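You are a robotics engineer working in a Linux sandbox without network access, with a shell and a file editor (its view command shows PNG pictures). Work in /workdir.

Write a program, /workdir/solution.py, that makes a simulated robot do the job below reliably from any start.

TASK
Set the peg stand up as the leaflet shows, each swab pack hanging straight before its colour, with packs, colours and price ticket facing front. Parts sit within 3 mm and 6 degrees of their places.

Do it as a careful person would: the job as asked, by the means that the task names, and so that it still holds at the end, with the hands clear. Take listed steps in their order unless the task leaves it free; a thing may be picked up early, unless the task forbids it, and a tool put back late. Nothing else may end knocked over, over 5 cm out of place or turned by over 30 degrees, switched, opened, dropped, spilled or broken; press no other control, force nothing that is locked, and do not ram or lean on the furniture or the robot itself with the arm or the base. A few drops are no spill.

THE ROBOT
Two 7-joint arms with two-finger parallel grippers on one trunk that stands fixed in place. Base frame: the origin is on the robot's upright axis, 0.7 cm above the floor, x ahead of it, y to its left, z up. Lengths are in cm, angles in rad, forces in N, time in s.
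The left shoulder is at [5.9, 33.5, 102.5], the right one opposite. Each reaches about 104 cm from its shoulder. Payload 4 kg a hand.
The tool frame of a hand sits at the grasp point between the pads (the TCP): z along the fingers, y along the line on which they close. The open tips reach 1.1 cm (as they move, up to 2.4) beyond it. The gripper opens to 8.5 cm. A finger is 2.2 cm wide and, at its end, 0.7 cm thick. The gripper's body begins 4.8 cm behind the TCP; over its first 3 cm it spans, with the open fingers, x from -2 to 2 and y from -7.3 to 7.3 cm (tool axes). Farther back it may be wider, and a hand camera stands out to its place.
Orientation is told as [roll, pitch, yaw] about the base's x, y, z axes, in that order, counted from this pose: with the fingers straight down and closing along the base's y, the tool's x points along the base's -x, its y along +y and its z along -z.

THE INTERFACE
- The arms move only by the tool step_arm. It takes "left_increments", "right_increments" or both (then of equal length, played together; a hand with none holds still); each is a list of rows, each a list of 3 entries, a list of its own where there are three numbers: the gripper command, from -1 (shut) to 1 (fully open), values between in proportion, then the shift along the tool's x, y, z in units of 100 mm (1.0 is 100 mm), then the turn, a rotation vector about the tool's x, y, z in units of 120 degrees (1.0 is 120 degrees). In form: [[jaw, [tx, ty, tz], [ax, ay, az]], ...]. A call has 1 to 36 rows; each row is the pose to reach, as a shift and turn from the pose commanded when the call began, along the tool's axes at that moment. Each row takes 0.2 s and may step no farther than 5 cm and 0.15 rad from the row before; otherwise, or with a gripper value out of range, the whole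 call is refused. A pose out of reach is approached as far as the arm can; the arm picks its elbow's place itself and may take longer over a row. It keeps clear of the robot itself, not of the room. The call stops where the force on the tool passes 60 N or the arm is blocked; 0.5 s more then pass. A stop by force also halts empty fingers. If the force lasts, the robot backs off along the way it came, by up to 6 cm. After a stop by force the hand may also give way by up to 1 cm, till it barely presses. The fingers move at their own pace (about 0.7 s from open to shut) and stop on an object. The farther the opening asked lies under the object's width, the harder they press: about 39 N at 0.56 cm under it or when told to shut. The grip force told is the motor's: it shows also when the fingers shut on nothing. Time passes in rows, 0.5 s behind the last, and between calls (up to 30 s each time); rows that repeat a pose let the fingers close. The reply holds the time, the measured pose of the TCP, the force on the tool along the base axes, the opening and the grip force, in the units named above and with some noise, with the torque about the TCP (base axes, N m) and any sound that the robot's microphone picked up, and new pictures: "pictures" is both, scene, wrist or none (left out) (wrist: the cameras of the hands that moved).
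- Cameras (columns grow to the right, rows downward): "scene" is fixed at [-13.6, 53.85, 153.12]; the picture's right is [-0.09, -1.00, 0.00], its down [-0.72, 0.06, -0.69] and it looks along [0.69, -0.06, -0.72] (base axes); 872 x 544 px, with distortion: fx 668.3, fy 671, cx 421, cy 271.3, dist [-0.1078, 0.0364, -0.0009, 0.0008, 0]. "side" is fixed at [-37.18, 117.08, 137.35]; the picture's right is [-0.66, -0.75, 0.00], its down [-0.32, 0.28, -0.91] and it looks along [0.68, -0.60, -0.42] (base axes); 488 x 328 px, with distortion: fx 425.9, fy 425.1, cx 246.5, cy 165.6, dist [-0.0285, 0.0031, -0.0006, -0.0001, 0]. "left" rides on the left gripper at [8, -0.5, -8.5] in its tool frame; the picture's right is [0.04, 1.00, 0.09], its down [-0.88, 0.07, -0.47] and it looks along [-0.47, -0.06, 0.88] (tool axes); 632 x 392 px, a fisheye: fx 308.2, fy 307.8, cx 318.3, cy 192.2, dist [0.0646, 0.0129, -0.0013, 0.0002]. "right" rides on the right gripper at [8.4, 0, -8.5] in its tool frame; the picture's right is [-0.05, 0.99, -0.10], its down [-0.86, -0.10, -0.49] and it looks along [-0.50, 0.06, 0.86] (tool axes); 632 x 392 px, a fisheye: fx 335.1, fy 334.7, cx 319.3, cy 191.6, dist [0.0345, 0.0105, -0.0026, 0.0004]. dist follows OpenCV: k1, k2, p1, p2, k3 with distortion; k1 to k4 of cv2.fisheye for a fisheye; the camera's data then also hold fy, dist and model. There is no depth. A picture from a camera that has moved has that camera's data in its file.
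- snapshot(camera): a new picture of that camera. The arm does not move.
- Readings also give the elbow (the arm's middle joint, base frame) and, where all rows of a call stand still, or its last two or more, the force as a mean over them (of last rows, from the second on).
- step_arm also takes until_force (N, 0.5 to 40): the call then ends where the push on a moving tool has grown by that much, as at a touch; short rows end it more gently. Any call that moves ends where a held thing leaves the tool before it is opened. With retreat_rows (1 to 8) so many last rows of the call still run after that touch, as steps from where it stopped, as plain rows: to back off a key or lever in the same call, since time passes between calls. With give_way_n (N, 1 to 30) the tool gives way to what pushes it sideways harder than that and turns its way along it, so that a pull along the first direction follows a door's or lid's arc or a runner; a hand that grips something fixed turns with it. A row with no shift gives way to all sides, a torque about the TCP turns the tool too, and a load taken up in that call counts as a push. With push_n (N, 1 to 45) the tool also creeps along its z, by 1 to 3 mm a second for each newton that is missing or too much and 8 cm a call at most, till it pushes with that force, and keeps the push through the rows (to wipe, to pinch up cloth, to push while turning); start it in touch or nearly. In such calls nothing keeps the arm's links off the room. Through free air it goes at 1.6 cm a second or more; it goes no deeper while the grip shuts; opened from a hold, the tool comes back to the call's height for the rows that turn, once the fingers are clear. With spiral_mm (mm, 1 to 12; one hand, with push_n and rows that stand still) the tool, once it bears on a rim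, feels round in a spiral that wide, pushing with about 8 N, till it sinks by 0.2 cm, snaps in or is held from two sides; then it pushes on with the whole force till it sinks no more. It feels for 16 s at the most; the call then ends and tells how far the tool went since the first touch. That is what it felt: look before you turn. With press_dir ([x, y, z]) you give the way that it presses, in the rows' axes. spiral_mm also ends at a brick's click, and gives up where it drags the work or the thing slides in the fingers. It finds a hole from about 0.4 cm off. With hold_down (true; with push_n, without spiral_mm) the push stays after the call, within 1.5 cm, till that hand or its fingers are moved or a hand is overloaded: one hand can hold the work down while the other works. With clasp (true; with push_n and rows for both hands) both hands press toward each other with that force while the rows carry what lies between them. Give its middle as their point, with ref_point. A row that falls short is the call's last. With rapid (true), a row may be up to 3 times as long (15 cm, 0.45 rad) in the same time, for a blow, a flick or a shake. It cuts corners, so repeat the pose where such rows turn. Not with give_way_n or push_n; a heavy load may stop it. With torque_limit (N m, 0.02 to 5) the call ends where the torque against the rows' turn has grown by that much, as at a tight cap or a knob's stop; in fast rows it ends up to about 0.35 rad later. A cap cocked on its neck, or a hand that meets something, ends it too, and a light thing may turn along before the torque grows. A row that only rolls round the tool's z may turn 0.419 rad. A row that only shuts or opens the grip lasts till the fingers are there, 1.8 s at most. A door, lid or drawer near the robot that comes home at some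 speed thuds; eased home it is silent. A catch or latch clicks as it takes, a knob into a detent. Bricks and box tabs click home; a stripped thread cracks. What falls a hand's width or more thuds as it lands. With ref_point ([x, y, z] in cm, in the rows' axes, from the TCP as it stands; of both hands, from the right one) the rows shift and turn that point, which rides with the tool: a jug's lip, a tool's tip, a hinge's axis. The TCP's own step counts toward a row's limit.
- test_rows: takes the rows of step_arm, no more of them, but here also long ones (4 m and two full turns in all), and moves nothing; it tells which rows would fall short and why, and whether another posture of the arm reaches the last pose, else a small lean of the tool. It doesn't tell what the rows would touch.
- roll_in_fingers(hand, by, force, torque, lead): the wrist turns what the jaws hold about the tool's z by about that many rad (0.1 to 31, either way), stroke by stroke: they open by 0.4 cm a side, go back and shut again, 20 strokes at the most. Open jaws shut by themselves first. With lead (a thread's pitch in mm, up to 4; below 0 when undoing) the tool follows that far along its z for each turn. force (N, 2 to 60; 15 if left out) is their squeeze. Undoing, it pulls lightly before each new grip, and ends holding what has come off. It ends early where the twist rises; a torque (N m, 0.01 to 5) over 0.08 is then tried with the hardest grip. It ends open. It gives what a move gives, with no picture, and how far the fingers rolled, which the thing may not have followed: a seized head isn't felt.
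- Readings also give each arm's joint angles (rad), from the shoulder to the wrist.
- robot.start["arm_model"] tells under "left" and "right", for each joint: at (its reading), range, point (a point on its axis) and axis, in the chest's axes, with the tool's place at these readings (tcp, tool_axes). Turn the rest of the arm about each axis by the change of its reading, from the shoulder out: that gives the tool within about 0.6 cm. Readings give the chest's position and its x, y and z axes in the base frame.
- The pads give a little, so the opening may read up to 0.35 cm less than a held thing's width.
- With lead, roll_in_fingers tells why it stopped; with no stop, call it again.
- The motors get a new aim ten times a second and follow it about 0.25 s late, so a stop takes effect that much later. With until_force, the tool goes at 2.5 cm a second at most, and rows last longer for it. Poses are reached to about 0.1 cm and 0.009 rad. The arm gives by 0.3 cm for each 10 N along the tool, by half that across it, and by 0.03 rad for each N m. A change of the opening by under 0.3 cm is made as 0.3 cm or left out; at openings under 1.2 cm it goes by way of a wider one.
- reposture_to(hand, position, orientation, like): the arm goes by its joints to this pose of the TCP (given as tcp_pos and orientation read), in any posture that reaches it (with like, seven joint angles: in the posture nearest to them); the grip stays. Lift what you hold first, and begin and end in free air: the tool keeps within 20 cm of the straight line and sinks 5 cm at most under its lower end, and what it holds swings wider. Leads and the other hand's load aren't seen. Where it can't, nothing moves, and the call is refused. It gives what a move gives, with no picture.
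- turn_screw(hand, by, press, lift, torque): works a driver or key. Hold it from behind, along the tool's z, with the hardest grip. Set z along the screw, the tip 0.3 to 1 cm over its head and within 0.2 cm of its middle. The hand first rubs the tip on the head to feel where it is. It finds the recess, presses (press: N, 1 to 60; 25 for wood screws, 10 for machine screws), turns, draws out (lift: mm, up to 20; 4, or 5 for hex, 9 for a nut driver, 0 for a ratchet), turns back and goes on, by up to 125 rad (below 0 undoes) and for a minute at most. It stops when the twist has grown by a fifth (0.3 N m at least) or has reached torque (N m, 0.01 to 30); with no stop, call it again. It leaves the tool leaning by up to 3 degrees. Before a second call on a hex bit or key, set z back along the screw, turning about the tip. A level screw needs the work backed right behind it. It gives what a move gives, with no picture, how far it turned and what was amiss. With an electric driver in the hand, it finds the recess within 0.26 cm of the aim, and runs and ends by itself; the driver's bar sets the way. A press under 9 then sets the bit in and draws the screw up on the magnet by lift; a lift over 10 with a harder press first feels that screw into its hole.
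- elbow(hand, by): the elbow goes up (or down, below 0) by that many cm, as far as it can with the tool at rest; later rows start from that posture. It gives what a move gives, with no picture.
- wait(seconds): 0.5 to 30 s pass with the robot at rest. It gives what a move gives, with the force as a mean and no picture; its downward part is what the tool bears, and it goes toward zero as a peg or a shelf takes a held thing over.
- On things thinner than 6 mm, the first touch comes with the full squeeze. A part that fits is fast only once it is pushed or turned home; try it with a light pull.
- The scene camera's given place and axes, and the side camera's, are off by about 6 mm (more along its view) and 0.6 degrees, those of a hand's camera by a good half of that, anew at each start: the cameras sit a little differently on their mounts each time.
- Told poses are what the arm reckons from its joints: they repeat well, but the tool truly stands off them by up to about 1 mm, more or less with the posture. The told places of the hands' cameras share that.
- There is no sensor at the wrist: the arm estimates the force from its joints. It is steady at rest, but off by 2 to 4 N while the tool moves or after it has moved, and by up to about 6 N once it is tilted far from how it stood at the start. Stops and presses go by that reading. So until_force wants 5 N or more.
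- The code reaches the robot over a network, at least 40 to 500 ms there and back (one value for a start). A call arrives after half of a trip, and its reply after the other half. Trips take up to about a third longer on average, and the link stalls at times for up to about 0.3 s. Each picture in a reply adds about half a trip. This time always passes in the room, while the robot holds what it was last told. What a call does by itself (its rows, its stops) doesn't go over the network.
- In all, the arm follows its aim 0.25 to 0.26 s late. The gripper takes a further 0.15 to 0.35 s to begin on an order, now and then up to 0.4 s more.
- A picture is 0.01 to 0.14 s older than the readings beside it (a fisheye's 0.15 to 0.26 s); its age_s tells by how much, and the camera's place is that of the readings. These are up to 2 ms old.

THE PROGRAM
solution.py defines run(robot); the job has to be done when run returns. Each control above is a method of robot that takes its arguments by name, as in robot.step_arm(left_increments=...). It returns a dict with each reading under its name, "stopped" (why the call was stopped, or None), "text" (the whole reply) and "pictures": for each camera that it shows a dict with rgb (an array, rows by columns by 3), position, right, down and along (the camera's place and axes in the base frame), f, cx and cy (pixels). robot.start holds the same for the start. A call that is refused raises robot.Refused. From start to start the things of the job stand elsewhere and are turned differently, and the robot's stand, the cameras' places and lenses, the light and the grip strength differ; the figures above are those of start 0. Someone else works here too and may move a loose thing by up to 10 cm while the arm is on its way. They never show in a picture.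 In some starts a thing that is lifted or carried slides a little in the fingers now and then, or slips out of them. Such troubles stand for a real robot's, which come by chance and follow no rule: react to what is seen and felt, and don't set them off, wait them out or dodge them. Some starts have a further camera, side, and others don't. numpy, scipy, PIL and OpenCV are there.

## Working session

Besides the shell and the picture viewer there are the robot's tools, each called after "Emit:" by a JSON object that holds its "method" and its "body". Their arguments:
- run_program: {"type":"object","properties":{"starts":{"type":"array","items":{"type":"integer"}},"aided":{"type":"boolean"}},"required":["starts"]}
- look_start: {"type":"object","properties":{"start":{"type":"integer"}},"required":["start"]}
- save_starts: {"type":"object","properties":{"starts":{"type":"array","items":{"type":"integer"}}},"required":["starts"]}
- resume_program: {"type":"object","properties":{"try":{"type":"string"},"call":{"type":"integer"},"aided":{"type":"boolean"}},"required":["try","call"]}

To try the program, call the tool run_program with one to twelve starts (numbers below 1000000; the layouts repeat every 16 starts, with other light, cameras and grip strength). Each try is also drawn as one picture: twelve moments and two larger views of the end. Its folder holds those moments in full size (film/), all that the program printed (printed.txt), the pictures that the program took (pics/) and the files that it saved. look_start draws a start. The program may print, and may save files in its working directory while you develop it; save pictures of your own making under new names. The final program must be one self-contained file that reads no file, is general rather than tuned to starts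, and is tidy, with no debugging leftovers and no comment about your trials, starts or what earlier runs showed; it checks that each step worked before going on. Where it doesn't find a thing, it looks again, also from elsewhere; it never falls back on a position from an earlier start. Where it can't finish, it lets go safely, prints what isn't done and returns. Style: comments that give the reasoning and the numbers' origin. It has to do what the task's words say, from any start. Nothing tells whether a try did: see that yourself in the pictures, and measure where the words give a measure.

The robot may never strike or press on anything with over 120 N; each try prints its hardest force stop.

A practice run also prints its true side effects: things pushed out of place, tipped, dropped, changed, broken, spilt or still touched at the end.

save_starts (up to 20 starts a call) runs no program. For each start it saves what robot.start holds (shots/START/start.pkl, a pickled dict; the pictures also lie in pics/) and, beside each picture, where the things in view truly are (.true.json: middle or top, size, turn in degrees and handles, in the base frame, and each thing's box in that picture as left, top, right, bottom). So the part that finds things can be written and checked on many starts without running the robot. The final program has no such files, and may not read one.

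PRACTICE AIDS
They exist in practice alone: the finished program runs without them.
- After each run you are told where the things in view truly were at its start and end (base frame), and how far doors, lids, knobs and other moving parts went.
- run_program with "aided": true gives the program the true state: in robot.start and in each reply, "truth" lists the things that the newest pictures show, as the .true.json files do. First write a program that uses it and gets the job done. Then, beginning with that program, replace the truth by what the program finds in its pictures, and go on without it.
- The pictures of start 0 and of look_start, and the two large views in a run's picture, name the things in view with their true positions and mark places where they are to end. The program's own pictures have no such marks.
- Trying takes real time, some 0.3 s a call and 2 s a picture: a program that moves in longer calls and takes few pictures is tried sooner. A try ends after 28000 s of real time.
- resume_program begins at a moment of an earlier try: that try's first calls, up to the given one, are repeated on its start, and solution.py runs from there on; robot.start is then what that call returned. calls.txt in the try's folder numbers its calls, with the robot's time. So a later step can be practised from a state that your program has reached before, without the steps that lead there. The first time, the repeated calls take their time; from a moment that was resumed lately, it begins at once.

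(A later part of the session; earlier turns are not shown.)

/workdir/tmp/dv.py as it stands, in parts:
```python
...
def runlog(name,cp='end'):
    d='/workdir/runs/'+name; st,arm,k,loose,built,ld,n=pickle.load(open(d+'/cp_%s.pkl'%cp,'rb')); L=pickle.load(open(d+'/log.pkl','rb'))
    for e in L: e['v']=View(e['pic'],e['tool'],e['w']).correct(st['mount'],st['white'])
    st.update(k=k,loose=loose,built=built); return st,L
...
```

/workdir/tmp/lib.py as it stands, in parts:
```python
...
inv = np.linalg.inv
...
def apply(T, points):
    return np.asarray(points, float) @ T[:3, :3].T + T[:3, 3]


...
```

View /workdir/tmp/a.jpg

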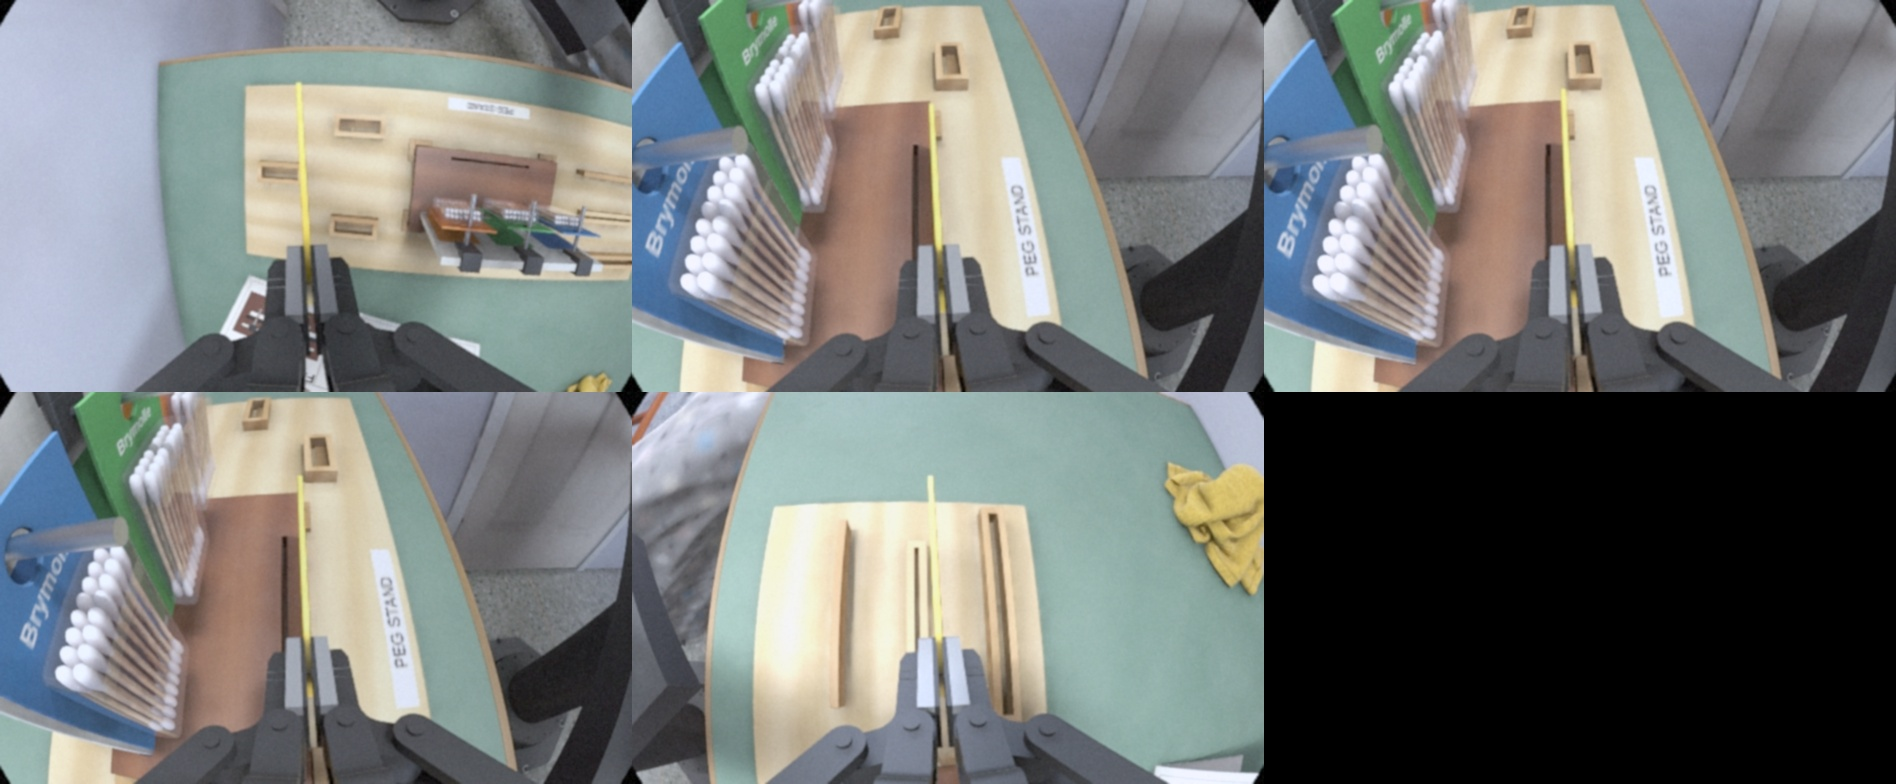

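```bash
cd /workdir/tmp && python - <<'E'
from dv import *
st,L=runlog('021_start15'); B=st['board']; k=st['k']
for e in L:
    if e['n'] in(534,539,544):
        T=inv(B)@e['tool']; print(e['n'],T[:3].round(2).tolist(),[(t['name'][:5],apply(inv(B),t['centre'])) for t in e['truth'] if t['name'] in('stand foot','price ticket')],-4.8*k-.35-.3*k)
last=None
for e in L:
    for t in e['truth']:
        if t['name']=='stand foot' and t['centre']!=last: last=t['centre']; print(e['n'],last,end='; ')
E
cd ..; echo; grep -B4 -A12 "left the tool" runs/021_start13/dbg.txt | grep -v "^      \[\|plan\|=====\|TROUBLE hook the arm\|pack m\|ticket m" | cut -c1-170 | head -36; grep -B3 -A9 "left the tool" runs/021_start8/dbg.txt | grep -v "=====\|TROUBLE hook the arm" | cut -c1-250
```

```text
534 [[0.5, -0.0, 0.87, -6.84], [0.0, -1.0, -0.0, -5.31], [0.87, 0.0, -0.5, 8.61]] [('price', array([-0.42, -5.3 ,  5.43])), ('stand', array([0.12, 0.55, 1.33]))] -5.254756334567769
539 [[0.5, 0.0, 0.86, -6.87], [0.0, -1.0, 0.0, -5.25], [0.86, 0.0, -0.5, 8.59]] [('price', array([-0.2 , -5.25,  6.13])), ('stand', array([0.12, 0.55, 1.33]))] -5.254756334567769
544 [[0.5, 0.0, 0.86, -6.87], [0.0, -1.0, 0.0, -5.25], [0.86, 0.0, -0.5, 8.63]] [('price', array([-0.2 , -5.25,  6.23])), ('stand', array([0.12, 0.55, 1.33]))] -5.254756334567769
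3 [43.1, 53.8, 74.4]; 443 [43.5, 54.0, 74.4]; 
[74 132s] #17 hover hook m1.00 [-33.8   -8.61   0.1 ] [  -0.8    1.1 -125.1] 0.832 [0.553] 2.0 [ 0.013 -0.01  -0.009] ERR [0.02 0.07 0.1 ] yaw -170/-169.0 tilt 1/0
[76 137s] gripped 1.76 1.77 [-1.9 -0.7  1.5]
[78 139s] #18 load hook m0.71 [-33.74  -8.54   3.15] [  -1.8    1.3 -125.1] [0.18 0.03 0.17] [-0.  -0.5  0. ] 0 1.76 ERR [0.04 0.08 0.16] yaw -170/-169.0 tilt 2/1
[78 139s] low way 30 25.197
[79 142s]    >> stopped in row 12 (left hand): the held thing left the tool; the commanded pose is now the measured one ['heard: thud']
[87 153s] #19 found hook m0.34 [-41.51  -4.55   0.11] [-49.7 -78.5 -50.8] 0.753 [0.34, 0.15, 0.14] ERR [-0.02  0.    0.  ] yaw -113/125.0 tilt 89/90
[93 161s] #20 found hook m0.34 [-41.57  -4.56   0.14] [-51.  -78.8 -50.1] 0.718 [0.34, 0.12, 0.11] ERR [-0.08  0.01  0.04] yaw -27/125.0 tilt 90/90
[93 161s] chosen 3 4.565 None
[96 166s] #21 hover hook m1.00 [-41.55  -4.55   0.14] [-51.1 -78.8 -50. ] 0.787 [0.452] 2.0 [ 0.021 -0.007 -0.009] ERR [-0.06  0.02  0.03] yaw -26/125.0 tilt 90/90
[98 170s] gripped 1.76 1.77 [ 1.5  1.6 -1.4]
[100 172s] #22 load hook m0.86 [-41.49  -4.55   3.22] [-52.  -80.  -49.2] [ 0.01 -0.    0.01] [ 0.  -1.7 -0. ] 0 1.76 ERR [ 0.    0.02 -0.02] yaw 34/-25.0 tilt 91/90
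[100 172s] low way 34 25.117
[102 180s] #23 load hook m0.62 [ 0.66  0.29 21.28] [ -0.2 -15.7  -0.1] [-0.02  0.01  0.01] [-0.   0.9  0. ] 0 1.76 ERR [-0.02  0.02 -0.03] yaw -45/-45.0 tilt 16/17
[105 182s] #24 load hook m0.64 [ 0.82  3.33 19.48] [ -0.1 -19.    0.2] [-0.01 -0.02  0.03] [ 0.   0.3 -0. ] 0 1.76 ERR [-0.04  0.02 -0.07] yaw -44/-45.0 tilt 19/19
--
[153 290s] reposture [-0.864  0.876  0.454  1.03  -0.864  1.901 -0.719] [-1.183  0.877 -0.3    1.005 -0.427  1.713 -0.988] True
[156 295s] #33 hover hook m1.00 [-1.31  8.27  0.03] [   0.4    0.4 -113.2] 0.796 [0.393] 0.8 [ 0.005  0.005 -0.019] ERR [-0.08  0.05 -0.01] yaw -158/-157.0 tilt 0/0
[158 299s] gripped 1.88 1.883 [2.1 2.3 1.5]
[160 301s] #34 load hook m0.44 [-1.3   8.3   2.91] [  -1.1    2.6 -113.2] [-0.05 -0.01  0.12] [-0.   2.2 -0. ] 0 1.88 ERR [ 0.06 -0.01 -0.04] yaw -158/-158.0 tilt 2/0
[161 306s]    >> stopped in row 21 (left hand): the held thing left the tool; the commanded pose is now the measured one ['heard: thud']
[183 341s] reposture [-1.583  0.428 -1.56   2.023  0.36   1.014  0.648] [-0.395  0.051  0.     2.048 -0.194  0.983  1.274] True
[199 375s] #43 found hook m0.13 [-22.4   -6.73   0.09] [  -0.7    0.1 -102.2] 0.554 [0.13, 0.09] ERR [-0.08  0.02  0.06] yaw -147/-147.0 tilt 1/0
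[206 396s] #44 found hook m0.26 [-22.48  -6.7    0.06] [  -0.4    1.7 -101.6] 0.639 [0.26, 0.07, 0.06] ERR [-0.15 -0.02  0.07] yaw -146/-147.0 tilt 1/0
[75 133s] gripped 1.76 1.777 [-0.2 -0.5 -0.3]
[77 135s] #18 load hook m0.60 [-27.94  -9.69   2.97] [-0.1  0.3 54.6] [ 0.05 -0.04  0.01] [ 0.  -0.2  0. ] 0 1.76 ERR [ 0.02 -0.02 -0.02] yaw 13/13.0 tilt 0/0
[77 135s] low way 25 25.101
[78 139s]    >> stopped in row 17 (left hand): the held thing left the tool; the commanded pose is now the measured one ['heard: thud']
[86 152s] #19 found hook m0.44 [-13.52  -8.71   0.02] [ 0.2  0.8 59.8] 0.772 [0.44, 0.28, 0.11] ERR [-0.02 -0.02 -0.09] yaw 18/18.0 tilt 1/0
[86 152s] #20 found hook m0.11 [-23.63  -3.09   0.93] [-87.8 -20.1  18.7] 0.618 [0.44, 0.28, 0.11] ERR [ 0.04 -0.    0.03] yaw -17/-16.0 tilt 90/90
[86 152s] plan [1.688 3.164   inf   inf   inf   inf   inf 1.071 2.534   inf   inf   inf   inf   inf 1.688 3.164   inf   inf   inf   inf   inf 1.071 2.534   inf   inf   inf   inf   inf 2.308 2.404 2.545   inf   inf   inf] 
      [0.625 0.626 1.211 2.689   inf   inf   inf 0.406 0.406 1.52    inf   inf   inf   inf 0.625 0.626 0.768 0.871 1.047   inf   inf 0.406 0.406 1.144 1.364 1.762   inf   inf   inf   inf   inf   inf   inf   inf]
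[86 152s] chosen 7 1.477 None
[89 161s] #21 hover hook m1.00 [-13.54  -8.64  -0.  ] [ 0.2  0.8 59.8] 0.803 [0.619] 2.0 [ 0.031  0.063 -0.024] ERR [-0.04  0.05 -0.11] yaw 18/18.0 tilt 1/0
[91 166s] gripped 1.76 1.777 [ 0.9 -0.4  1.6]
[93 168s] #22 load hook m0.84 [-13.58  -8.74   2.99] [-0.3  1.8 59.9] [-0.02  0.01  0.01] [-0.  -0.9  0.1] 0 1.76 ERR [ 0.01 -0.09 -0.03] yaw 18/18.0 tilt 2/0
```

```bash
cd /workdir && ls && wc -l src/*.py && cat mk.sh && cat src/a_geom.py
```

```text
mk.sh
pics
runs
shots
solution.py
src
src_014
src_017
start0
tmp
   153 src/a_geom.py
   102 src/b_models.py
    86 src/c_find.py
    67 src/c_fit.py
   138 src/c_vision.py
   164 src/d_arm.py
   306 src/e_bench.py
   807 src/f_job.py
    46 src/x1.py
    31 src/x2.py
    18 src/x3.py
    43 src/x_base.py
    71 src/z_dev.py
  2032 total
cd /workdir; cat src/a_geom.py src/b_models.py src/c_vision.py src/c_fit.py src/c_find.py src/d_arm.py src/e_bench.py src/f_job.py > tmp/all.py
(cat tmp/all.py; echo "RESUME='$1'"; cat src/z_dev.py) > tmp/lib.py; cp tmp/lib.py solution.py
import contextlib
import itertools

import cv2
import numpy as np
from scipy import ndimage
from scipy.spatial.transform import Rotation

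# ---------------------------------------------------------------- geometry
# Poses are 4 x 4 matrices, lengths are in cm and angles in rad.

X, Y, Z = np.eye(3)
inv = np.linalg.inv
norm = np.linalg.norm


def cost_of(option):
    """Options are tuples that begin with their cost."""
    return option[0]


def unit(v):
    return v / (norm(v, axis=-1, keepdims=True) + 1e-12)


def pose(place=(0, 0, 0), axes=np.eye(3)):
    T = np.eye(4)
    T[:3, :3], T[:3, 3] = axes, place
    return T


def shift(x=0.0, y=0.0, z=0.0):
    return pose((x, y, z))


def turn(vector, about=(0, 0, 0)):
    """The turn by a rotation vector about a point."""
    R = cv2.Rodrigues(np.array(vector, float))[0]
    return pose(about - R @ about, R)


def nudge(v):
    """The pose of six numbers: a shift and a rotation vector."""
    return pose(v[:3]) @ turn(v[3:6])


def rotvec(T):
    return Rotation.from_matrix(T[:3, :3]).as_rotvec()


def apply(T, points):
    return np.asarray(points, float) @ T[:3, :3].T + T[:3, 3]


def heading(v):
    return np.arctan2(v[1], v[0])


def level(angle):
    """The level unit vector with this heading."""
    return np.array([np.cos(angle), np.sin(angle), 0.0])


def wrap(angle):
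    return (angle + np.pi) % (2 * np.pi) - np.pi


def frame(place, z, x):
    """The pose with this z axis and its x axis as near as can be to x."""
    z = unit(np.asarray(z, float))
    x = unit(x - z * (z @ x))
    return pose(place, np.c_[x, np.cross(z, x), z])


def between(A, B, step, angle):
    """Poses on the straight way from A (left out) to B, at most step and angle apart."""
    way, spin = B[:3, 3] - A[:3, 3], rotvec(inv(A) @ B)
    n = int(max(norm(way) / step, norm(spin) / angle)) + 1
    return [pose(way * k / n) @ A @ turn(spin * k / n) for k in range(1, n + 1)]


class Boxes:
    """A set of oriented boxes: the poses of their middles, and their half sizes."""

    def __init__(self, poses, halves):
        self.poses, self.halves = np.reshape(poses, (-1, 4, 4)), np.reshape(halves, (-1, 3))

    @staticmethod
    def spanning(*spans):
        """Each span is (x from, x to, y from, y to, z from, z to)."""
        spans = np.reshape(spans, (-1, 3, 2))
        return Boxes([pose(m) for m in spans.mean(2)], np.ptp(spans, axis=2) / 2)

    def __add__(self, other):
        return Boxes(np.r_[self.poses, other.poses], np.r_[self.halves, other.halves])

    def at(self, T):
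        return Boxes(T @ self.poses, self.halves)

    def grown(self, by):
        return Boxes(self.poses, self.halves + by)

    def corners(self):
        signs = np.array(list(itertools.product((-1, 1), repeat=3)))
        return np.concatenate([apply(T, signs * h) for T, h in zip(self.poses, self.halves)])

    def hold(self, points):
        """Which points lie in a box."""
        local = (np.asarray(points) - self.poses[:, None, :3, 3]) @ self.poses[:, :3, :3]
        return (abs(local) <= self.halves[:, None]).all(2).any(0)

    def edges(self, step):
        """Pieces of the whole's outer edges: middle, extent and the two faces' normals."""
        for (T, half), i, signs in itertools.product(zip(self.poses, self.halves), range(3),
                                                     itertools.product((-1, 1), repeat=2)):
            faces = np.delete(T[:3, :3].T, i, 0) * np.c_[[*signs]]
            n = int(2 * half[i] / step) + 2
            for t in np.linspace(-half[i], half[i], 2 * n + 1)[1::2]:
                point = T[:3, 3] + np.delete(half, i) @ faces + t * T[:3, i]
                if not self.hold(point + 0.001 * np.array([(1, 1), (1, -1), (-1, 1)]) @ faces).any():
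                    yield point, T[:3, i] * 2 * half[i] / n, faces

    def gap(self, other):
        """The least room between two sets, by separating axes; below 0 where they overlap."""
        if not len(self.poses) or not len(other.poses):
            return np.inf
        a, b = np.broadcast_arrays(self.poses[:, None, :3, :3].swapaxes(2, 3),
                                   other.poses[None, :, :3, :3].swapaxes(2, 3))
        crossed = np.cross(a[:, :, :, None], b[:, :, None]).reshape(*a.shape[:2], 9, 3)
        # The small addend gives parallel edges, which have no cross product, a valid axis.
        axes = np.concatenate([a, b, unit(crossed + 1e-6)], axis=2)
        apart = other.poses[None, :, :3, 3] - self.poses[:, None, :3, 3]
        room = (abs(axes @ apart[..., None])[..., 0]
                - (abs(axes @ a.swapaxes(2, 3)) * self.halves[:, None, None]).sum(3)
                - (abs(axes @ b.swapaxes(2, 3)) * other.halves[None, :, None]).sum(3))
        return room.max(2).min()

    def hide(self, points, eye):
        """Which points have a box between them and the eye."""
        axes, middles = self.poses[:, :3, :3], self.poses[:, None, :3, 3]
        start, way = (points - middles) @ axes, (eye - points) @ axes + 1e-12
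        ends = np.stack([(s * self.halves[:, None] - start) / way for s in (-1, 1)])
        enter, leave = ends.min(0).max(2), ends.max(0).min(2)
        return (np.maximum(enter, 0) < np.minimum(leave, 1)).any(0)


NO_BOXES = Boxes([], [])


class Failed(Exception):
    """A step did not work; the text says what was seen or felt."""
```

```bash
cd /workdir && cat src/b_models.py
```

```text
# ---------------------------------------------------------------- the kit
# Sizes are measured on the kit at full size; a kit may be some percent smaller throughout.
# A part's frame has its origin amid its underside, its front toward -y and z up. The board's
# frame is that of the foot, which lies between stops amid the board.

FOOT_TOP, BOARD_THICKNESS = 2.6, 0.9
PANEL_Y, TICKET_Y = 3.5, -4.8           # the middles of the two slots
NOTCHES = (-6.6, 0.0, 6.6)
NOTCH_FLOOR, HOOK_SLOT = 17.4, 1.8      # over the panel's and the hook's underside
PEG = np.array([(0, -0.94, 0.9), (0, -5.92, 1.33)])     # root and tip
PEG_RADIUS, PACK_HOLE = 0.19, 9.9
COLOURS = ("blue", "green", "orange")
QUARTER = np.pi / 2


class Part:
    """A thing made of boxes in one or more paints, with points along its edges.

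    stances are the turns in which it may rest, each with the height at which its paint shows best.
    """

    def __init__(self, name, scale, step, bevel, stances=(), peg=False, clear=(), bare=0, **spans):
        self.name, self.kind, self.paint = name, name.split()[-1], next(iter(spans))
        painted = {paint: Boxes.spanning(*np.multiply(s, scale)) for paint, s in spans.items()}
        self.boxes = self.solid = sum(painted.values(), Boxes.spanning(*np.multiply(clear, scale)))
        edges = [(point - bevel * faces.sum(0), along, faces, bevel, paint)
                 for paint in painted for point, along, faces in painted[paint].edges(step)]
        if peg:
            root, tip = PEG * scale
            edges += [(p, side * (tip - root) / 13, side * np.array([X, Z]), PEG_RADIUS * scale, "steel")
                      for p in np.linspace(root, tip, 14)[1:-1] for side in (-1, 1)]
            self.solid += Boxes(frame((root + tip) / 2, tip - root, X),
                                [PEG_RADIUS] * 2 + [norm(tip - root) / 2])
        self.points, self.along, self.faces, self.radius, self.paints = map(np.array, zip(*edges))
        self.bare = self.points[:, 2] >= bare * scale
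        self.size = np.ptp(self.boxes.corners(), axis=0)
        self.middle = Z * self.size[2] / 2
        self.focus = self.middle + Z * bare * scale / 2
        self.stances = [(self.resting(turn(spin)), height * scale) for spin, height in stances]

    def resting(self, spin):
        """The pose with this turn, the focus over the origin and the lowest corner level with it."""
        T = spin @ pose(-self.focus)
        return shift(z=-self.solid.at(T).corners()[:, 2].min()) @ T

    def outline(self, eye):
        """Points on the outlines seen from there, their lines, their ways outward, their paints."""
        sight = eye - self.points
        peg = self.paints == "steel"
        outward = unit(np.cross(self.along, sight))
        outward[~peg & ((outward * self.faces.sum(1)).sum(1) < 0)] *= -1
        points = self.points + outward * self.radius[:, None]
        seen = peg | ((self.faces @ sight[..., None] > 0).sum((1, 2)) == 1)
        # An edge counts only if the line of sight grazes it and meets the part nowhere else.
        grazed = self.points + (0.02 + np.sqrt(2) * self.radius[:, None]) * outward
        seen &= ~self.boxes.hide(2 * grazed - eye, eye)
        return points[seen], self.along[seen], outward[seen], self.paints[seen]


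class Kit:
    """The parts, and the fittings of the board, at one scale."""

    def __init__(self, scale):
        self.scale = scale
        on_top = (FOOT_TOP, FOOT_TOP + 0.01)
        self.foot = Part("foot", scale, 0.9, 0, brown=[(-10.93, 10.93, -5.93, 5.93, 0, FOOT_TOP)],
                         slot=[(-9.55, 9.55, PANEL_Y - 0.45, PANEL_Y + 0.45, *on_top),
                               (-6.05, 6.05, TICKET_Y - 0.2, TICKET_Y + 0.2, *on_top)])
        teeth = np.r_[-9.5, np.add.outer(NOTCHES, (-1.05, 1.05)).ravel(), 9.5].reshape(-1, 2)
        self.panel = Part("panel", scale, 0.5, 0.1, [(0 * X, 16.5)], bare=3,
                          white=[(-9.5, 9.5, -0.4, 0.4, 0, NOTCH_FLOOR)]
                          + [(*x, -0.4, 0.4, NOTCH_FLOOR, 19) for x in teeth])
        self.hook = Part("hook", scale, 0.35, 0.17, peg=True,
                         stances=[(QUARTER * v, 1.4) for v in (0 * X, Y, -Y, -X, 2 * X)],
                         black=[(-1, 1, -0.94, 0.94, HOOK_SLOT, 3.8), (-1, 1, 0.44, 0.94, 0, HOOK_SLOT),
                                (-1, 1, -0.94, -0.44, 0, HOOK_SLOT)])
        self.packs = {colour: Part(colour + " pack", scale, 0.4, 0.03, [(0 * X, 9.7)], bare=8.6,
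                                   clear=[(-2.2, 2.2, -1.5, -0.1, 0.4, 8.2)],
                                   **{colour: [(-2.73, 2.73, -0.1, 0.1, 0, 11.06)]}) for colour in COLOURS}
        self.ticket = Part("ticket", scale, 0.4, 0.05, [(0 * X, 2.8)], bare=1.5,
                           yellow=[(-6, 6, -0.15, 0.15, 0, 4)])
        # Middle, half size and height of: the racks of panel and ticket, the hooks' rail, the
        # packs' holders and the stops round the foot.
        fittings = [(-25, 9.5, 10.3, 1.15, 2), (-25, 2, 6.8, 0.95, 1.2), (-25, -5, 8.5, 0.4, 2.6),
                    (19, 6.8, 3.6, 1.55, 2), (19, -8.2, 3.6, 1.55, 2), (30.5, -0.7, 3.6, 1.55, 2),
                    (0, 0, 11.9, 6.9, 0.7)]
        self.fittings = self.foot.boxes + Boxes.spanning(
            *scale * np.array([(x - a, x + a, y - b, y + b, 0, h) for x, y, a, b, h in fittings]))
        # Behind the board stands the leaflet, leaning back by 20 degrees.
        self.leaflet = Boxes.spanning((-20, 50, 0, 9, 0, 29)).at(shift(y=19) @ turn(-0.35 * X))
        self.ground = Boxes.spanning(scale * np.array([-37, 37, -14, 14, -5, 0]),
                                     (-200, 200, -30, 200, -50, -BOARD_THICKNESS * scale))

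    def named(self, name):
        return next(part for part in (self.panel, self.hook, self.ticket, *self.packs.values()) if part.name == name)

    def floor(self, points):
        """The height of the bench, the board or the foot under these points of the board's frame."""
        x, y = abs(np.moveaxis(points, -1, 0)[:2]) / self.scale
        return self.scale * (FOOT_TOP * ((x < 11) & (y < 6)) - BOARD_THICKNESS * ((x > 37) | (y > 14)))
```

```bash
cd /workdir && cat src/d_arm.py
```

```text
# ---------------------------------------------------------------- the arm

FULL_OPENING = 8.5
FINGERS_DOWN = np.diag([-1.0, 1, -1])               # the tool's axes at orientation zero
ROW_STEP, ROW_ANGLE, MOST_ROWS = 3.5, 0.14, 36      # a row may go 5 cm and 0.15 rad


def tip_reach(opening):
    """How far the tips stand beyond the TCP: they swing on links, 1.1 cm open, 2.4 cm shut."""
    return np.sqrt(5.75 ** 2 - (opening / 2 - 0.55) ** 2) - 3.3


def finger_boxes(opening):
    """Both fingers in the tool frame, as pictures show them: tip, root and the link behind it."""
    y, z = opening / 2, tip_reach(opening)
    joint, knuckle = np.array([0, y + 1.3, z - 4.3]), np.array([0, 5.5 + 0.23 * y, z - 9.9])
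    finger = (Boxes.spanning((-1.1, 1.1, y, y + 0.75, z - 0.7, z),
                             (-1.1, 1.1, y, y + 1.35, z - 4.0, z - 0.7),
                             (-1.4, 1.4, y - 0.3, y + 1.5, z - 6.5, z - 4.0))
              + Boxes(frame((joint + knuckle) / 2, joint - knuckle, X),
                      (1.5, 0.85, norm(joint - knuckle) / 2 + 0.3)))
    return finger + finger.at(turn(np.pi * Z))


def hand_boxes(opening):
    """The fingers, the palm, the wrist, the plug and the housing on its sides, and the camera."""
    return finger_boxes(opening) + Boxes.spanning(
        (-2, 2, -4.3, 4.3, -10.3, -4.8), (-3.8, 3.8, -3.8, 3.8, -34, -10.3),
        (-5.4, -3, -1.7, 1.7, -12, -8.4), (3, 7.7, -4.6, 4.6, -16.5, -14.1),
        (5.5, 10.5, -2, 2, -12.3, -7.8))


class Arm:
    """An arm and its last readings."""

    def __init__(self, robot, side):
        self.robot, self.side, self.jaw = robot, side, 1.0
        # The right arm counts its rolling joints the other way; here both count as the left does.
        self.signs = np.resize((1 if side == "left" else -1, 1), 7)
        self.note(robot.start)
        model = robot.start["arm_model"][side]
        points = np.array(model["point"] + [model["tcp"]]) + robot.start["chest position"]
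        self.shoulder = np.r_[points[0, :2], points[1, 2]]
        self.upper, self.fore, self.hand = (norm(points[i + 2] - points[i]) for i in (1, 3, 5))
        self.limits = np.array(model["range"])

    def note(self, reply):
        spin = Rotation.from_euler("xyz", reply[self.side + "_orientation"]).as_matrix()
        self.tool = self.aim = pose(reply[self.side + "_tcp_pos"], spin @ FINGERS_DOWN)
        self.opening = reply[self.side + "_width"]
        self.force = np.array(reply[self.side + "_contact_force"])  #dev
        self.joints = self.signs * reply[self.side + "_joint angles"]
        self.stopped = reply["stopped"]

    # -- what the arm can reach

    def wrist(self, T):
        """The wrist's place, from the shoulder, with the tool at T."""
        return T[:3, 3] - self.hand * T[:3, 2] - self.shoulder

    def posture(self, T, like=None):
        """The handiest joint angles for T and their strain; None and infinity if out of reach.

        The arm is taken as ball joint, hinge, ball joint (true to about 1 cm), with turns about
        z and y by turns. The third joint is free, so its values are tried one by one.
        """
        w = self.wrist(T)
        bend = (w @ w - self.upper ** 2 - self.fore ** 2) / (2 * self.upper * self.fore)
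        if abs(bend) > 0.98:
            return None, np.inf
        q3 = np.linspace(-1.5, 1.5, 31)
        q4 = np.full_like(q3, np.arccos(bend))
        out, aside = self.fore * np.sin(q4) * (np.cos(q3), np.sin(q3))
        ahead = np.sqrt(np.maximum(w[0] ** 2 + w[1] ** 2 - aside ** 2, 0))
        q2 = np.arctan2(ahead, w[2]) - np.arctan2(out, self.upper + self.fore * bend)
        q1 = np.arctan2(aside, ahead) - heading(w)
        forearm = (Rotation.from_euler("ZY", np.c_[-q1, q2])
                   * Rotation.from_euler("ZY", np.c_[q3, q4]))
        M = forearm.inv().as_matrix() @ T[:3, :3]
        q5, q7 = np.arctan2(M[:, 1, 2], M[:, 0, 2]), np.arctan2(-M[:, 2, 1], M[:, 2, 0])
        q6 = np.arccos(M[:, 2, 2].clip(-1, 1))
        q = np.r_[np.c_[q1, q2, q3, q4, q5, q6, q7],
                  np.c_[q1, q2, q3, q4, wrap(q5 + np.pi), -q6, wrap(q7 + np.pi)]]
        strain = np.where(np.tile(ahead, 2) > 3, self.strain(q), np.inf)
        best = np.argmin(strain if like is None else strain + 2 * ((q - like) ** 2).sum(1))
        return (q[best], strain[best]) if np.isfinite(strain[best]) else (None, np.inf)

    def strain(self, q):
        """Low with the elbow up, the forearm unrolled and every joint far from its ends."""
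        spare = np.minimum(q - self.limits[:, 0], self.limits[:, 1] - q)
        near_end = (np.maximum(0.5 - spare, 0) ** 2).sum(-1)
        strain = q[..., 2] ** 2 + 0.5 * q[..., 4] ** 2 + 0.08 * q[..., 6] ** 2 + 12 * near_end
        return np.where(spare.min(-1) > 0.03, strain, np.inf)

    def within_reach(self, T):
        """T, shifted level as far as needed for an elbow that is neither straight nor folded."""
        w = self.wrist(T)
        least, most = (np.sqrt(max(d ** 2 - w[2] ** 2, 15 ** 2))
                       for d in (26.5, self.upper + self.fore - 2))
        out = norm(w[:2])
        return pose(level(heading(w)) * (np.clip(out, least, most) - out)) @ T

    # -- moving

    def play(self, poses, **options):
        """Run through the poses, one a row; False if something stopped the arm.

        Rows count from the pose last commanded, the aim. It is known as long as the arm got there.
        """
        for first in range(0, len(poses), MOST_ROWS):
            goals = poses[first:first + MOST_ROWS]
            rows = [[self.jaw, (S[:3, 3] / 10).tolist(), (rotvec(S) / np.radians(120)).tolist()]
                    for S in inv(self.aim) @ goals]
            self.note(self.robot.step_arm(**{self.side + "_increments": rows}, **options))
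            if self.stopped:
                return False
            if self.is_at(goals[-1]):
                self.aim = goals[-1]
        return True

    def line(self, *goals, step=ROW_STEP, angle=ROW_ANGLE, **options):
        """Go straight from goal to goal."""
        legs = zip((self.aim,) + goals, goals)
        return self.play([T for A, B in legs for T in between(A, B, step, angle)], **options)

    def follow(self, *goals):
        """The same where nothing should be in the way."""
        if not self.line(*goals):
            raise Failed(f"the arm {self.stopped}")

    def is_at(self, T):
        return norm(T[:3, 3] - self.tool[:3, 3]) < 0.8 and norm(rotvec(inv(T) @ self.tool)) < 0.05

    def grip(self, opening):
        self.jaw = float(np.clip(2 * opening / FULL_OPENING - 1, -1, 1))
        self.play([self.aim] * 2)

    def swing(self, A, B):
        """Poses from A to B round the shoulder, turning the way that the last joint allows."""
        def split(T):
            across = np.cross(-Z, T[:3, 2])
            lean = unit(across) * np.arctan2(norm(across), -T[2, 2])
            outward = heading(self.wrist(T))        # where the last joint is in mid range
            twist = outward + wrap(heading((turn(-lean) @ T)[:3, 0]) - outward)
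            place = T[:3, 3] - self.shoulder
            return np.r_[lean, twist, heading(place), norm(place[:2]), place[2]]

        a, b = split(A), split(B)
        d = b - a
        length = norm([d[4] * max(a[5], b[5]), d[5], d[6]])
        n = int(max(length / ROW_STEP, (norm(d[:3]) + abs(d[3])) / ROW_ANGLE)) + 1
        return [self.within_reach(pose(self.shoulder + v[5] * level(v[4]) + v[6] * Z) @ turn(v[:3])
                                  @ frame((0, 0, 0), -Z, level(v[3])))
                for v in np.linspace(a, b, n + 1)[1:-1]] + [B]

    def reposture(self, T, joints):
        """Go to T by the joints, ending near these angles; nothing moves if that is refused."""
        spin = Rotation.from_matrix(T[:3, :3] @ FINGERS_DOWN).as_euler("xyz")
        log("reposture", self.joints, joints, self.is_at(T))  #dev
        with contextlib.suppress(self.robot.Refused):
            self.note(self.robot.reposture_to(hand=self.side, position=T[:3, 3].tolist(),
                                              orientation=spin.tolist(), like=(self.signs * joints).tolist()))
```

```bash
cd /workdir && cat src/c_vision.py src/c_fit.py src/c_find.py
```

```text
# ---------------------------------------------------------------- pictures


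def sample(image, pixels):
    """The image's values at these pixels (..., 2)."""
    flat = pixels.reshape(len(pixels), -1, 2).astype(np.float32)
    values = cv2.remap(image, flat, None, cv2.INTER_LINEAR)
    return values.reshape(pixels.shape[:-1] + image.shape[2:])


class View:
    """A picture with its lens and the camera's pose; a hand's picture also has the tool's."""

    def __init__(self, picture, tool=None, opening=None):
        self.rgb = cv2.GaussianBlur(np.asarray(picture["rgb"], np.float32), (0, 0), 0.7)
        left, _, right = np.linalg.svd(np.c_[picture["right"], picture["down"], picture["along"]])
        self.told = pose(picture["position"], left @ right)
        self.focal = np.array([picture["f"], picture.get("fy", picture["f"])])
        self.centre = np.array([picture["cx"], picture["cy"]])
        self.dist = np.array(picture.get("dist", np.zeros(5)))
        self.fisheye = picture.get("model") == "fisheye"
        self.tool = tool
        self.fingers = NO_BOXES if tool is None else finger_boxes(opening).at(tool)
        self.correct(np.eye(4), (200, 200, 200))

    def correct(self, mount, white):
        """Take in how the camera truly sits, and the colour in which it shows white paper."""
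        self.camera, self.white, self.maps = self.told @ mount, np.float32(white), {}
        return self

    def lens(self, points):
        """The pixels of points that are given in the camera's frame."""
        x, y, z = np.moveaxis(points, -1, 0)
        k = self.dist
        if self.fisheye:
            r = np.hypot(x, y) + 1e-9
            t = np.minimum(np.arctan2(r, z), 1.5)
            gain = t * (1 + t * t * (k[0] + t * t * (k[1] + t * t * (k[2] + t * t * k[3])))) / r
            flat = x * gain, y * gain
        else:
            x, y = x / np.maximum(z, 1), y / np.maximum(z, 1)
            r2 = np.minimum(x * x + y * y, 1.5)     # the polynomial holds only over the picture
            gain = 1 + r2 * (k[0] + r2 * (k[1] + r2 * k[4])) + 2 * (k[2] * y + k[3] * x)
            flat = x * gain + k[3] * r2, y * gain + k[2] * r2
        return np.stack(flat, -1) * self.focal + self.centre

    def pixels(self, points):
        return self.lens(apply(inv(self.camera), points))

    def shows(self, pixels, border=3):
        size = np.array(self.rgb.shape[1::-1])
        return ((pixels > border) & (pixels < size - 1 - border)).all(-1)

    def likeness(self, paint):
        if paint not in self.maps:
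            self.maps[paint] = likeness(self.rgb * 200 / self.white, paint).astype(np.float32)
        return self.maps[paint]

    def paint_at(self, paint, points):
        """Two numbers for each point: its likeness to the paint and 1, or zeros if it is unseen."""
        if (paint, "seen") not in self.maps:
            seen = np.ones(self.rgb.shape[:2], np.float32)
            for corners in self.pixels(self.fingers.corners()).reshape(-1, 8, 2):
                cv2.fillConvexPoly(seen, cv2.convexHull(corners.astype(np.int32)), 0)
            self.maps[paint, "seen"] = np.dstack([self.likeness(paint) * seen, seen])
        return sample(self.maps[paint, "seen"], self.pixels(points))


def plane(T, xs, ys):
    """The points of a grid in T's x-y plane, as rows (y) by columns (x)."""
    x, y = np.meshgrid(xs, ys)
    return apply(T, np.stack([x, y, 0 * x], -1))


def tints(rgb):
    """Logarithms of red over green and of green over blue: shade and exposure drop out."""
    logs = np.log(rgb + 6)
    return logs[..., :2] - logs[..., 1:]


def likeness(rgb, paint):
    """How much these colours, with white paper at 200, look like a paint (about 0 to 1).

    The limits lie between the tints measured on the parts and on what is round them: wood at
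    (0.10, 0.21), the foot at (0.30, 0.14), the bench at (-0.18, 0.03), all greys near zero.
    """
    def ramp(value, none, full):
        return ((value - none) / (full - none)).clip(0, 1)

    red, yellow = np.moveaxis(tints(rgb), -1, 0)
    light = np.log((rgb.mean(-1) + 6) / 160)        # zero for the wood
    tinge = np.hypot(red + 0.015, yellow + 0.025)
    return {
        "brown": lambda: -np.log(rgb[..., 1] + 10),
        "slot": lambda: -np.log(rgb[..., 0] + 10),
        "white": lambda: ramp(tinge, 0.17, 0.05) * ramp(light, -1.3, -0.4),
        "steel": lambda: ramp(tinge, 0.17, 0.05) * ramp(light, -1.2, -0.5),
        # Deep shade takes on the tint of what lights it, so the darker, the more tinge is allowed.
        "black": lambda: ramp(light, 0.15, -0.55) * ramp(
            np.hypot(red + 0.02, yellow + 0.07) + 0.3 * (light + 0.75).clip(-0.7, 0), 0.17, 0.08),
        "blue": lambda: ramp(yellow, -0.1, -0.35) * ramp(red, -0.05, -0.25),
        "green": lambda: ramp(yellow - red, 0.35, 0.8) * ramp(red, -0.1, -0.3),
        "orange": lambda: ramp(yellow + red, 0.55, 1.0) * ramp(red, 0.2, 0.35),
        "yellow": lambda: ramp(yellow - 1.5 * red, 0.12, 0.5) * ramp(abs(red - 0.11), 0.28, 0.17),
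    }[paint]()


def rough_boards(views, shoulder, heights):
    """Likely poses of the board, best first: a dark red foot amid pale wood on a green bench.

    Each picture is laid flat at each height and correlated with that pattern of tints, which a
    colour cast doesn't change. The pictures agree only at the true height.
    """
    cell = 1.5
    grid = np.arange(-110, 110, cell)
    x, y = abs(np.array(np.meshgrid(np.arange(-28, 29) * cell, np.arange(-12, 13) * cell)))
    wood, foot = (x < 35.5) & (y < 13.5), (x < 10.6) & (y < 5.8)
    pattern = np.float32([(-0.25, 0.15), (0.18, 0.40), (0.50, 0.20)])[wood * 1 + foot]
    pattern -= pattern.mean((0, 1))
    found = []
    for z in heights:
        flat = pose((*shoulder[:2], z))
        layers = []
        for view in views:
            pixels = view.pixels(plane(flat, grid, grid))
            tint = tints(cv2.blur(view.rgb, (5, 5)))
            layers.append(sample((tint - np.median(tint, (0, 1))).clip(-0.7, 0.7), pixels))
        merged = np.mean(layers, 0)
        for yaw in np.radians(np.arange(0, 180, 3)):
            turned = sample(merged, (plane(turn(yaw * Z), grid, grid)[..., :2] - grid[0]) / cell)
            score = cv2.matchTemplate(turned, pattern, cv2.TM_CCORR)
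            _, best, _, (col, row) = cv2.minMaxLoc(score)
            T = flat @ turn(yaw * Z) @ shift(grid[col + 28], grid[row + 12])
            # The pattern is the same both ways round; the stand's front is toward the robot.
            found.append((best, T if apply(inv(T), shoulder)[1] < 0 else T @ turn(np.pi * Z)))
    return [T for _, T in sorted(found, key=lambda f: -f[0])]


def trace(part, T, view, reach, others):
    """Look for the part's outline up to reach pixels to either side of where it is expected.

    Gives the outline's points that were found, the normals there, the pixels at which they were
    found, their weights, and the weight of all the points that should have shown.
    """
    eye = view.camera[:3, 3]
    points, along, outward, paints = part.outline(apply(inv(T), eye))
    pixels, ahead, beside = (view.pixels(apply(T, points + 0.01 * d)) for d in (0, along, outward))
    clear = view.shows(pixels) & ~(others + view.fingers).hide(apply(T, points), eye)
    if not clear.any():
        return points[clear], pixels[clear], pixels[clear], np.zeros(0), 0
    tangent = unit(ahead - pixels)
    normal = tangent[:, ::-1] * (1, -1)
    normal *= np.sign((normal * (beside - pixels)).sum(1, keepdims=True))
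    steps = np.arange(-reach - 2, reach + 2.1, 0.5)
    lines = pixels[:, None] + normal[:, None] * steps[:, None]
    colour = np.sqrt(sum(sample(view.rgb, lines + k * tangent[:, None]) for k in (-1, 0, 1)) / 3)
    like = np.zeros(lines.shape[:2])
    for paint in set(paints):
        like[paints == paint] = sample(view.likeness(paint), lines[paints == paint])
    # An outline is a step in colour (over 2 px) at which the part's paint ends (over 4 px).
    step = norm(colour[:, 6:-2] - colour[:, 2:-6], axis=2) * view.shows(lines[:, 4:-4])
    ends = (like[:, :-8] - like[:, 8:]).clip(0, 0.5)
    peak = (step[:, 1:-1] >= step[:, :-2]) & (step[:, 1:-1] > step[:, 2:])
    merit = (np.minimum(step, 3) * ends * np.exp(-(steps[4:-4] / reach) ** 2))[:, 1:-1] * peak
    rows, best = np.arange(len(points)), merit.argmax(1) + 1
    before, at, after = (step[rows, best + k] for k in (-1, 0, 1))
    offset = steps[best + 4] + 0.25 * (after - before) / np.maximum(2 * at - before - after, 1e-6)
    found = clear & (merit.max(1) > 0.03)
    # Points along some 30 px of an edge err alike, so together they count as one.
    weights = (norm(ahead - pixels, axis=1) / 0.01 / 30).clip(0.03, 0.5)
    pixels += normal * offset[:, None]
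    return points[found], normal[found], pixels[found], weights[found], weights[clear].sum()


def fit(part, views, place, doubt, reaches, others=NO_BOXES, mount=None):
    """Fit the numbers x of the pose place(x) to the part's outlines in the views.

    x starts at zero, give or take doubt. With mount(x) the camera's mount is fitted too. Gives x
    and the share of the outline that lies within about 1.2 px of an edge in the pictures.
    """
    # A last, hidden number tells by how many pixels blur and bevels widen or narrow the part.
    x, doubt = np.zeros(len(doubt) + 1), np.r_[doubt, 0.5]

    def errors(x):
        T, out = place(x[:-1]), []
        for view, (points, normal, pixels, *_) in zip(views, traces):
            if mount:
                view.camera = view.told @ mount(x[:-1])
            out.append(((view.pixels(apply(T, points)) - pixels) * normal).sum(1))
        return np.concatenate(out) + x[-1]

    for reach in reaches:
        traces = [trace(part, place(x[:-1]), view, reach, others) for view in views]
        weights = np.concatenate([traced[3] for traced in traces])
        slopes = np.array([errors(x + d) - errors(x) for d in 1e-5 * np.eye(len(x))]) / 1e-5
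        for spread in np.maximum(reach * np.array([0.5, 0.3, 0.2, 0.15, 0.15]), 0.4):
            error = errors(x)
            weighted = slopes * weights / (spread ** 2 + error ** 2)    # Cauchy's: drops outliers
            x = x - np.linalg.solve(weighted @ slopes.T + np.diag(doubt ** -2),
                                    weighted @ error + x / doubt ** 2)
        error = errors(x)
    fit.bias = x[-1]  #dev
    return x[:-1], weights @ (1 / (1 + (error / 1.2) ** 2)) / max(sum(traced[4] for traced in traces), 1)


def cover(part, views, poses):
    """For each pose: how much more of the part's paints lies just inside its edges than outside."""
    scores = []
    for paint in sorted(set(part.paints)):
        some = np.flatnonzero((part.paints == paint) & part.bare)
        some = some[np.linspace(0, len(some) - 1, min(len(some), 36)).astype(int)]
        outward = part.faces[some].sum(1)
        inset = np.minimum(0.3, part.size / 2) * (paint != "steel")
        probes = np.r_[part.points[some] - inset * outward, part.points[some] + 0.7 * outward]
        points = (probes @ poses[:, :3, :3].swapaxes(1, 2) + poses[:, None, :3, 3])
        sums = sum(view.paint_at(paint, points) for view in views).reshape(len(poses), 2, -1, 2).sum(2)
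        inside, outside = (sums[..., 0] / (sums[..., 1] + 0.3 * len(some))).T
        scores.append(inside - outside)
    return np.mean(scores, 0)


def spots(paint, views, points, cell, most):
    """The grid points at which all views show the paint, while the surroundings don't."""
    like, seen = np.moveaxis([view.paint_at(paint, points) for view in views], -1, 0)
    agreed = (np.sqrt(like).sum(0) / (seen.sum(0) + 0.3)) ** 2 * (seen.sum(0) > 1.5)
    blob = ndimage.gaussian_filter(agreed, 0.6 / cell) - ndimage.gaussian_filter(agreed, 2.5 / cell)
    peaks = (blob == ndimage.maximum_filter(blob, int(3 / cell))) & (blob > max(0.02, blob.max() / 4))
    return points[peaks][np.argsort(-blob[peaks])[:most]]


def search(part, views, T, rise, tilt, lowest):
    """The best covered poses near T, turned any way about the vertical: three distinct ones.

    A climb starts from each of many headings and takes ever smaller random steps, of which it
    keeps the best. The worse climbs drop out on the way, and so do those that meet a better one.
    rise and tilt tell how free the part is that way, lowest(points) how low its focus may be.
    """
    random = np.random.default_rng(0)
    T = T @ pose(part.focus)
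    poses = np.array([turn(a * Z, T[:3, 3]) for a in np.radians(np.arange(0, 360, 8))]) @ T
    for wide, keep, apart in ((0.6, 45, 0), (0.45, 45, 0), (0.3, 25, 0.03), (0.25, 12, 0.08), (0.2, 7, 0.15),
                              (0.15, 4, 0.25), (0.1, 3, 0.3), (0.1, 3, 0.3), (0.05, 3, 0.3)):
        tries = np.repeat(poses, 20, 0)
        noise = wide * random.normal(size=(len(tries), 7)) * (np.arange(len(tries)) % 20 > 0)[:, None]
        tries[:, :3, :3] = Rotation.from_rotvec(noise[:, 3:6] * (tilt, tilt, 0.2)).as_matrix() @ tries[:, :3, :3]
        tries[:, :3, 3] += noise[:, :3] * (1, 1, rise) + noise[:, 6:] * tries[:, :3, 0] * (part.size[0] / 2 - 1)
        tries[:, 2, 3] = np.maximum(tries[:, 2, 3], lowest(tries[:, :3, 3]))
        score = cover(part, views, tries @ pose(-part.focus)).reshape(-1, 20)
        best = 20 * np.arange(len(poses)) + score.argmax(1)
        poses = tries[best[np.argsort(-score.max(1))]]
        axes = poses[:, :3, :3].reshape(-1, 9)
        poses = poses[~np.tril(axes @ axes.T > 1 + 2 * np.cos(apart), -1).any(1)][:keep]
    return poses @ pose(-part.focus)


def refine(part, views, T, others, doubt, about=(0, 0, 0), reaches=(8, 5, 3, 2)):
    """T fitted to the part's outlines, and the share of them that fits."""
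    def place(x):
        return T @ pose(x[:3]) @ turn(x[3:], about)

    x, share = fit(part, views, place, doubt, reaches, others)
    return place(x), share


def frontness(part, views, T):
    """Above zero if the flat part at T has its front forward: backs are plain, fronts are not."""
    wide, _, high = part.size
    plain = 0.018 if part.kind == "pack" else 0.04      # between the spreads of tint on either face
    votes = [], []
    for view in views:
        aside = unit(apply(inv(T), view.camera[:3, 3]) - part.middle)[1]
        # The print lies over the middle. A fallen part's back has to be plain under it too.
        band = np.linspace(0.32 if aside > 0 and abs(T[2, 2]) < 0.9 else 0.55, 0.68, 5)
        face = plane(T @ turn(QUARTER * X), np.linspace(-0.35, 0.35, 40) * wide, band * high)
        pixels = view.pixels(face)
        clear = view.shows(pixels) & ~view.fingers.hide(face.reshape(-1, 3), view.camera[:3, 3]).reshape(5, -1)
        if abs(aside) > 0.25 and clear.mean() > 0.4:
            busy = tints(sample(view.rgb, pixels)[clear])[:, 0].std()
            votes[int(aside > 0)].append(np.log(busy / plain))
    return np.mean(votes[0] or 0) - np.mean(votes[1] or 0)


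def stripes(views, T, scale):
    """The colours under the notches of the panel at T, from left to right."""
    def likeness_under(x, colour):
        points = apply(T, scale * np.linspace((x, -0.4, 5), (x, -0.4, 12), 8))
        return sum(view.paint_at(colour, points)[:, 0].sum() for view in views)

    return max(itertools.permutations(COLOURS), key=lambda order: sum(map(likeness_under, NOTCHES, order)))
```

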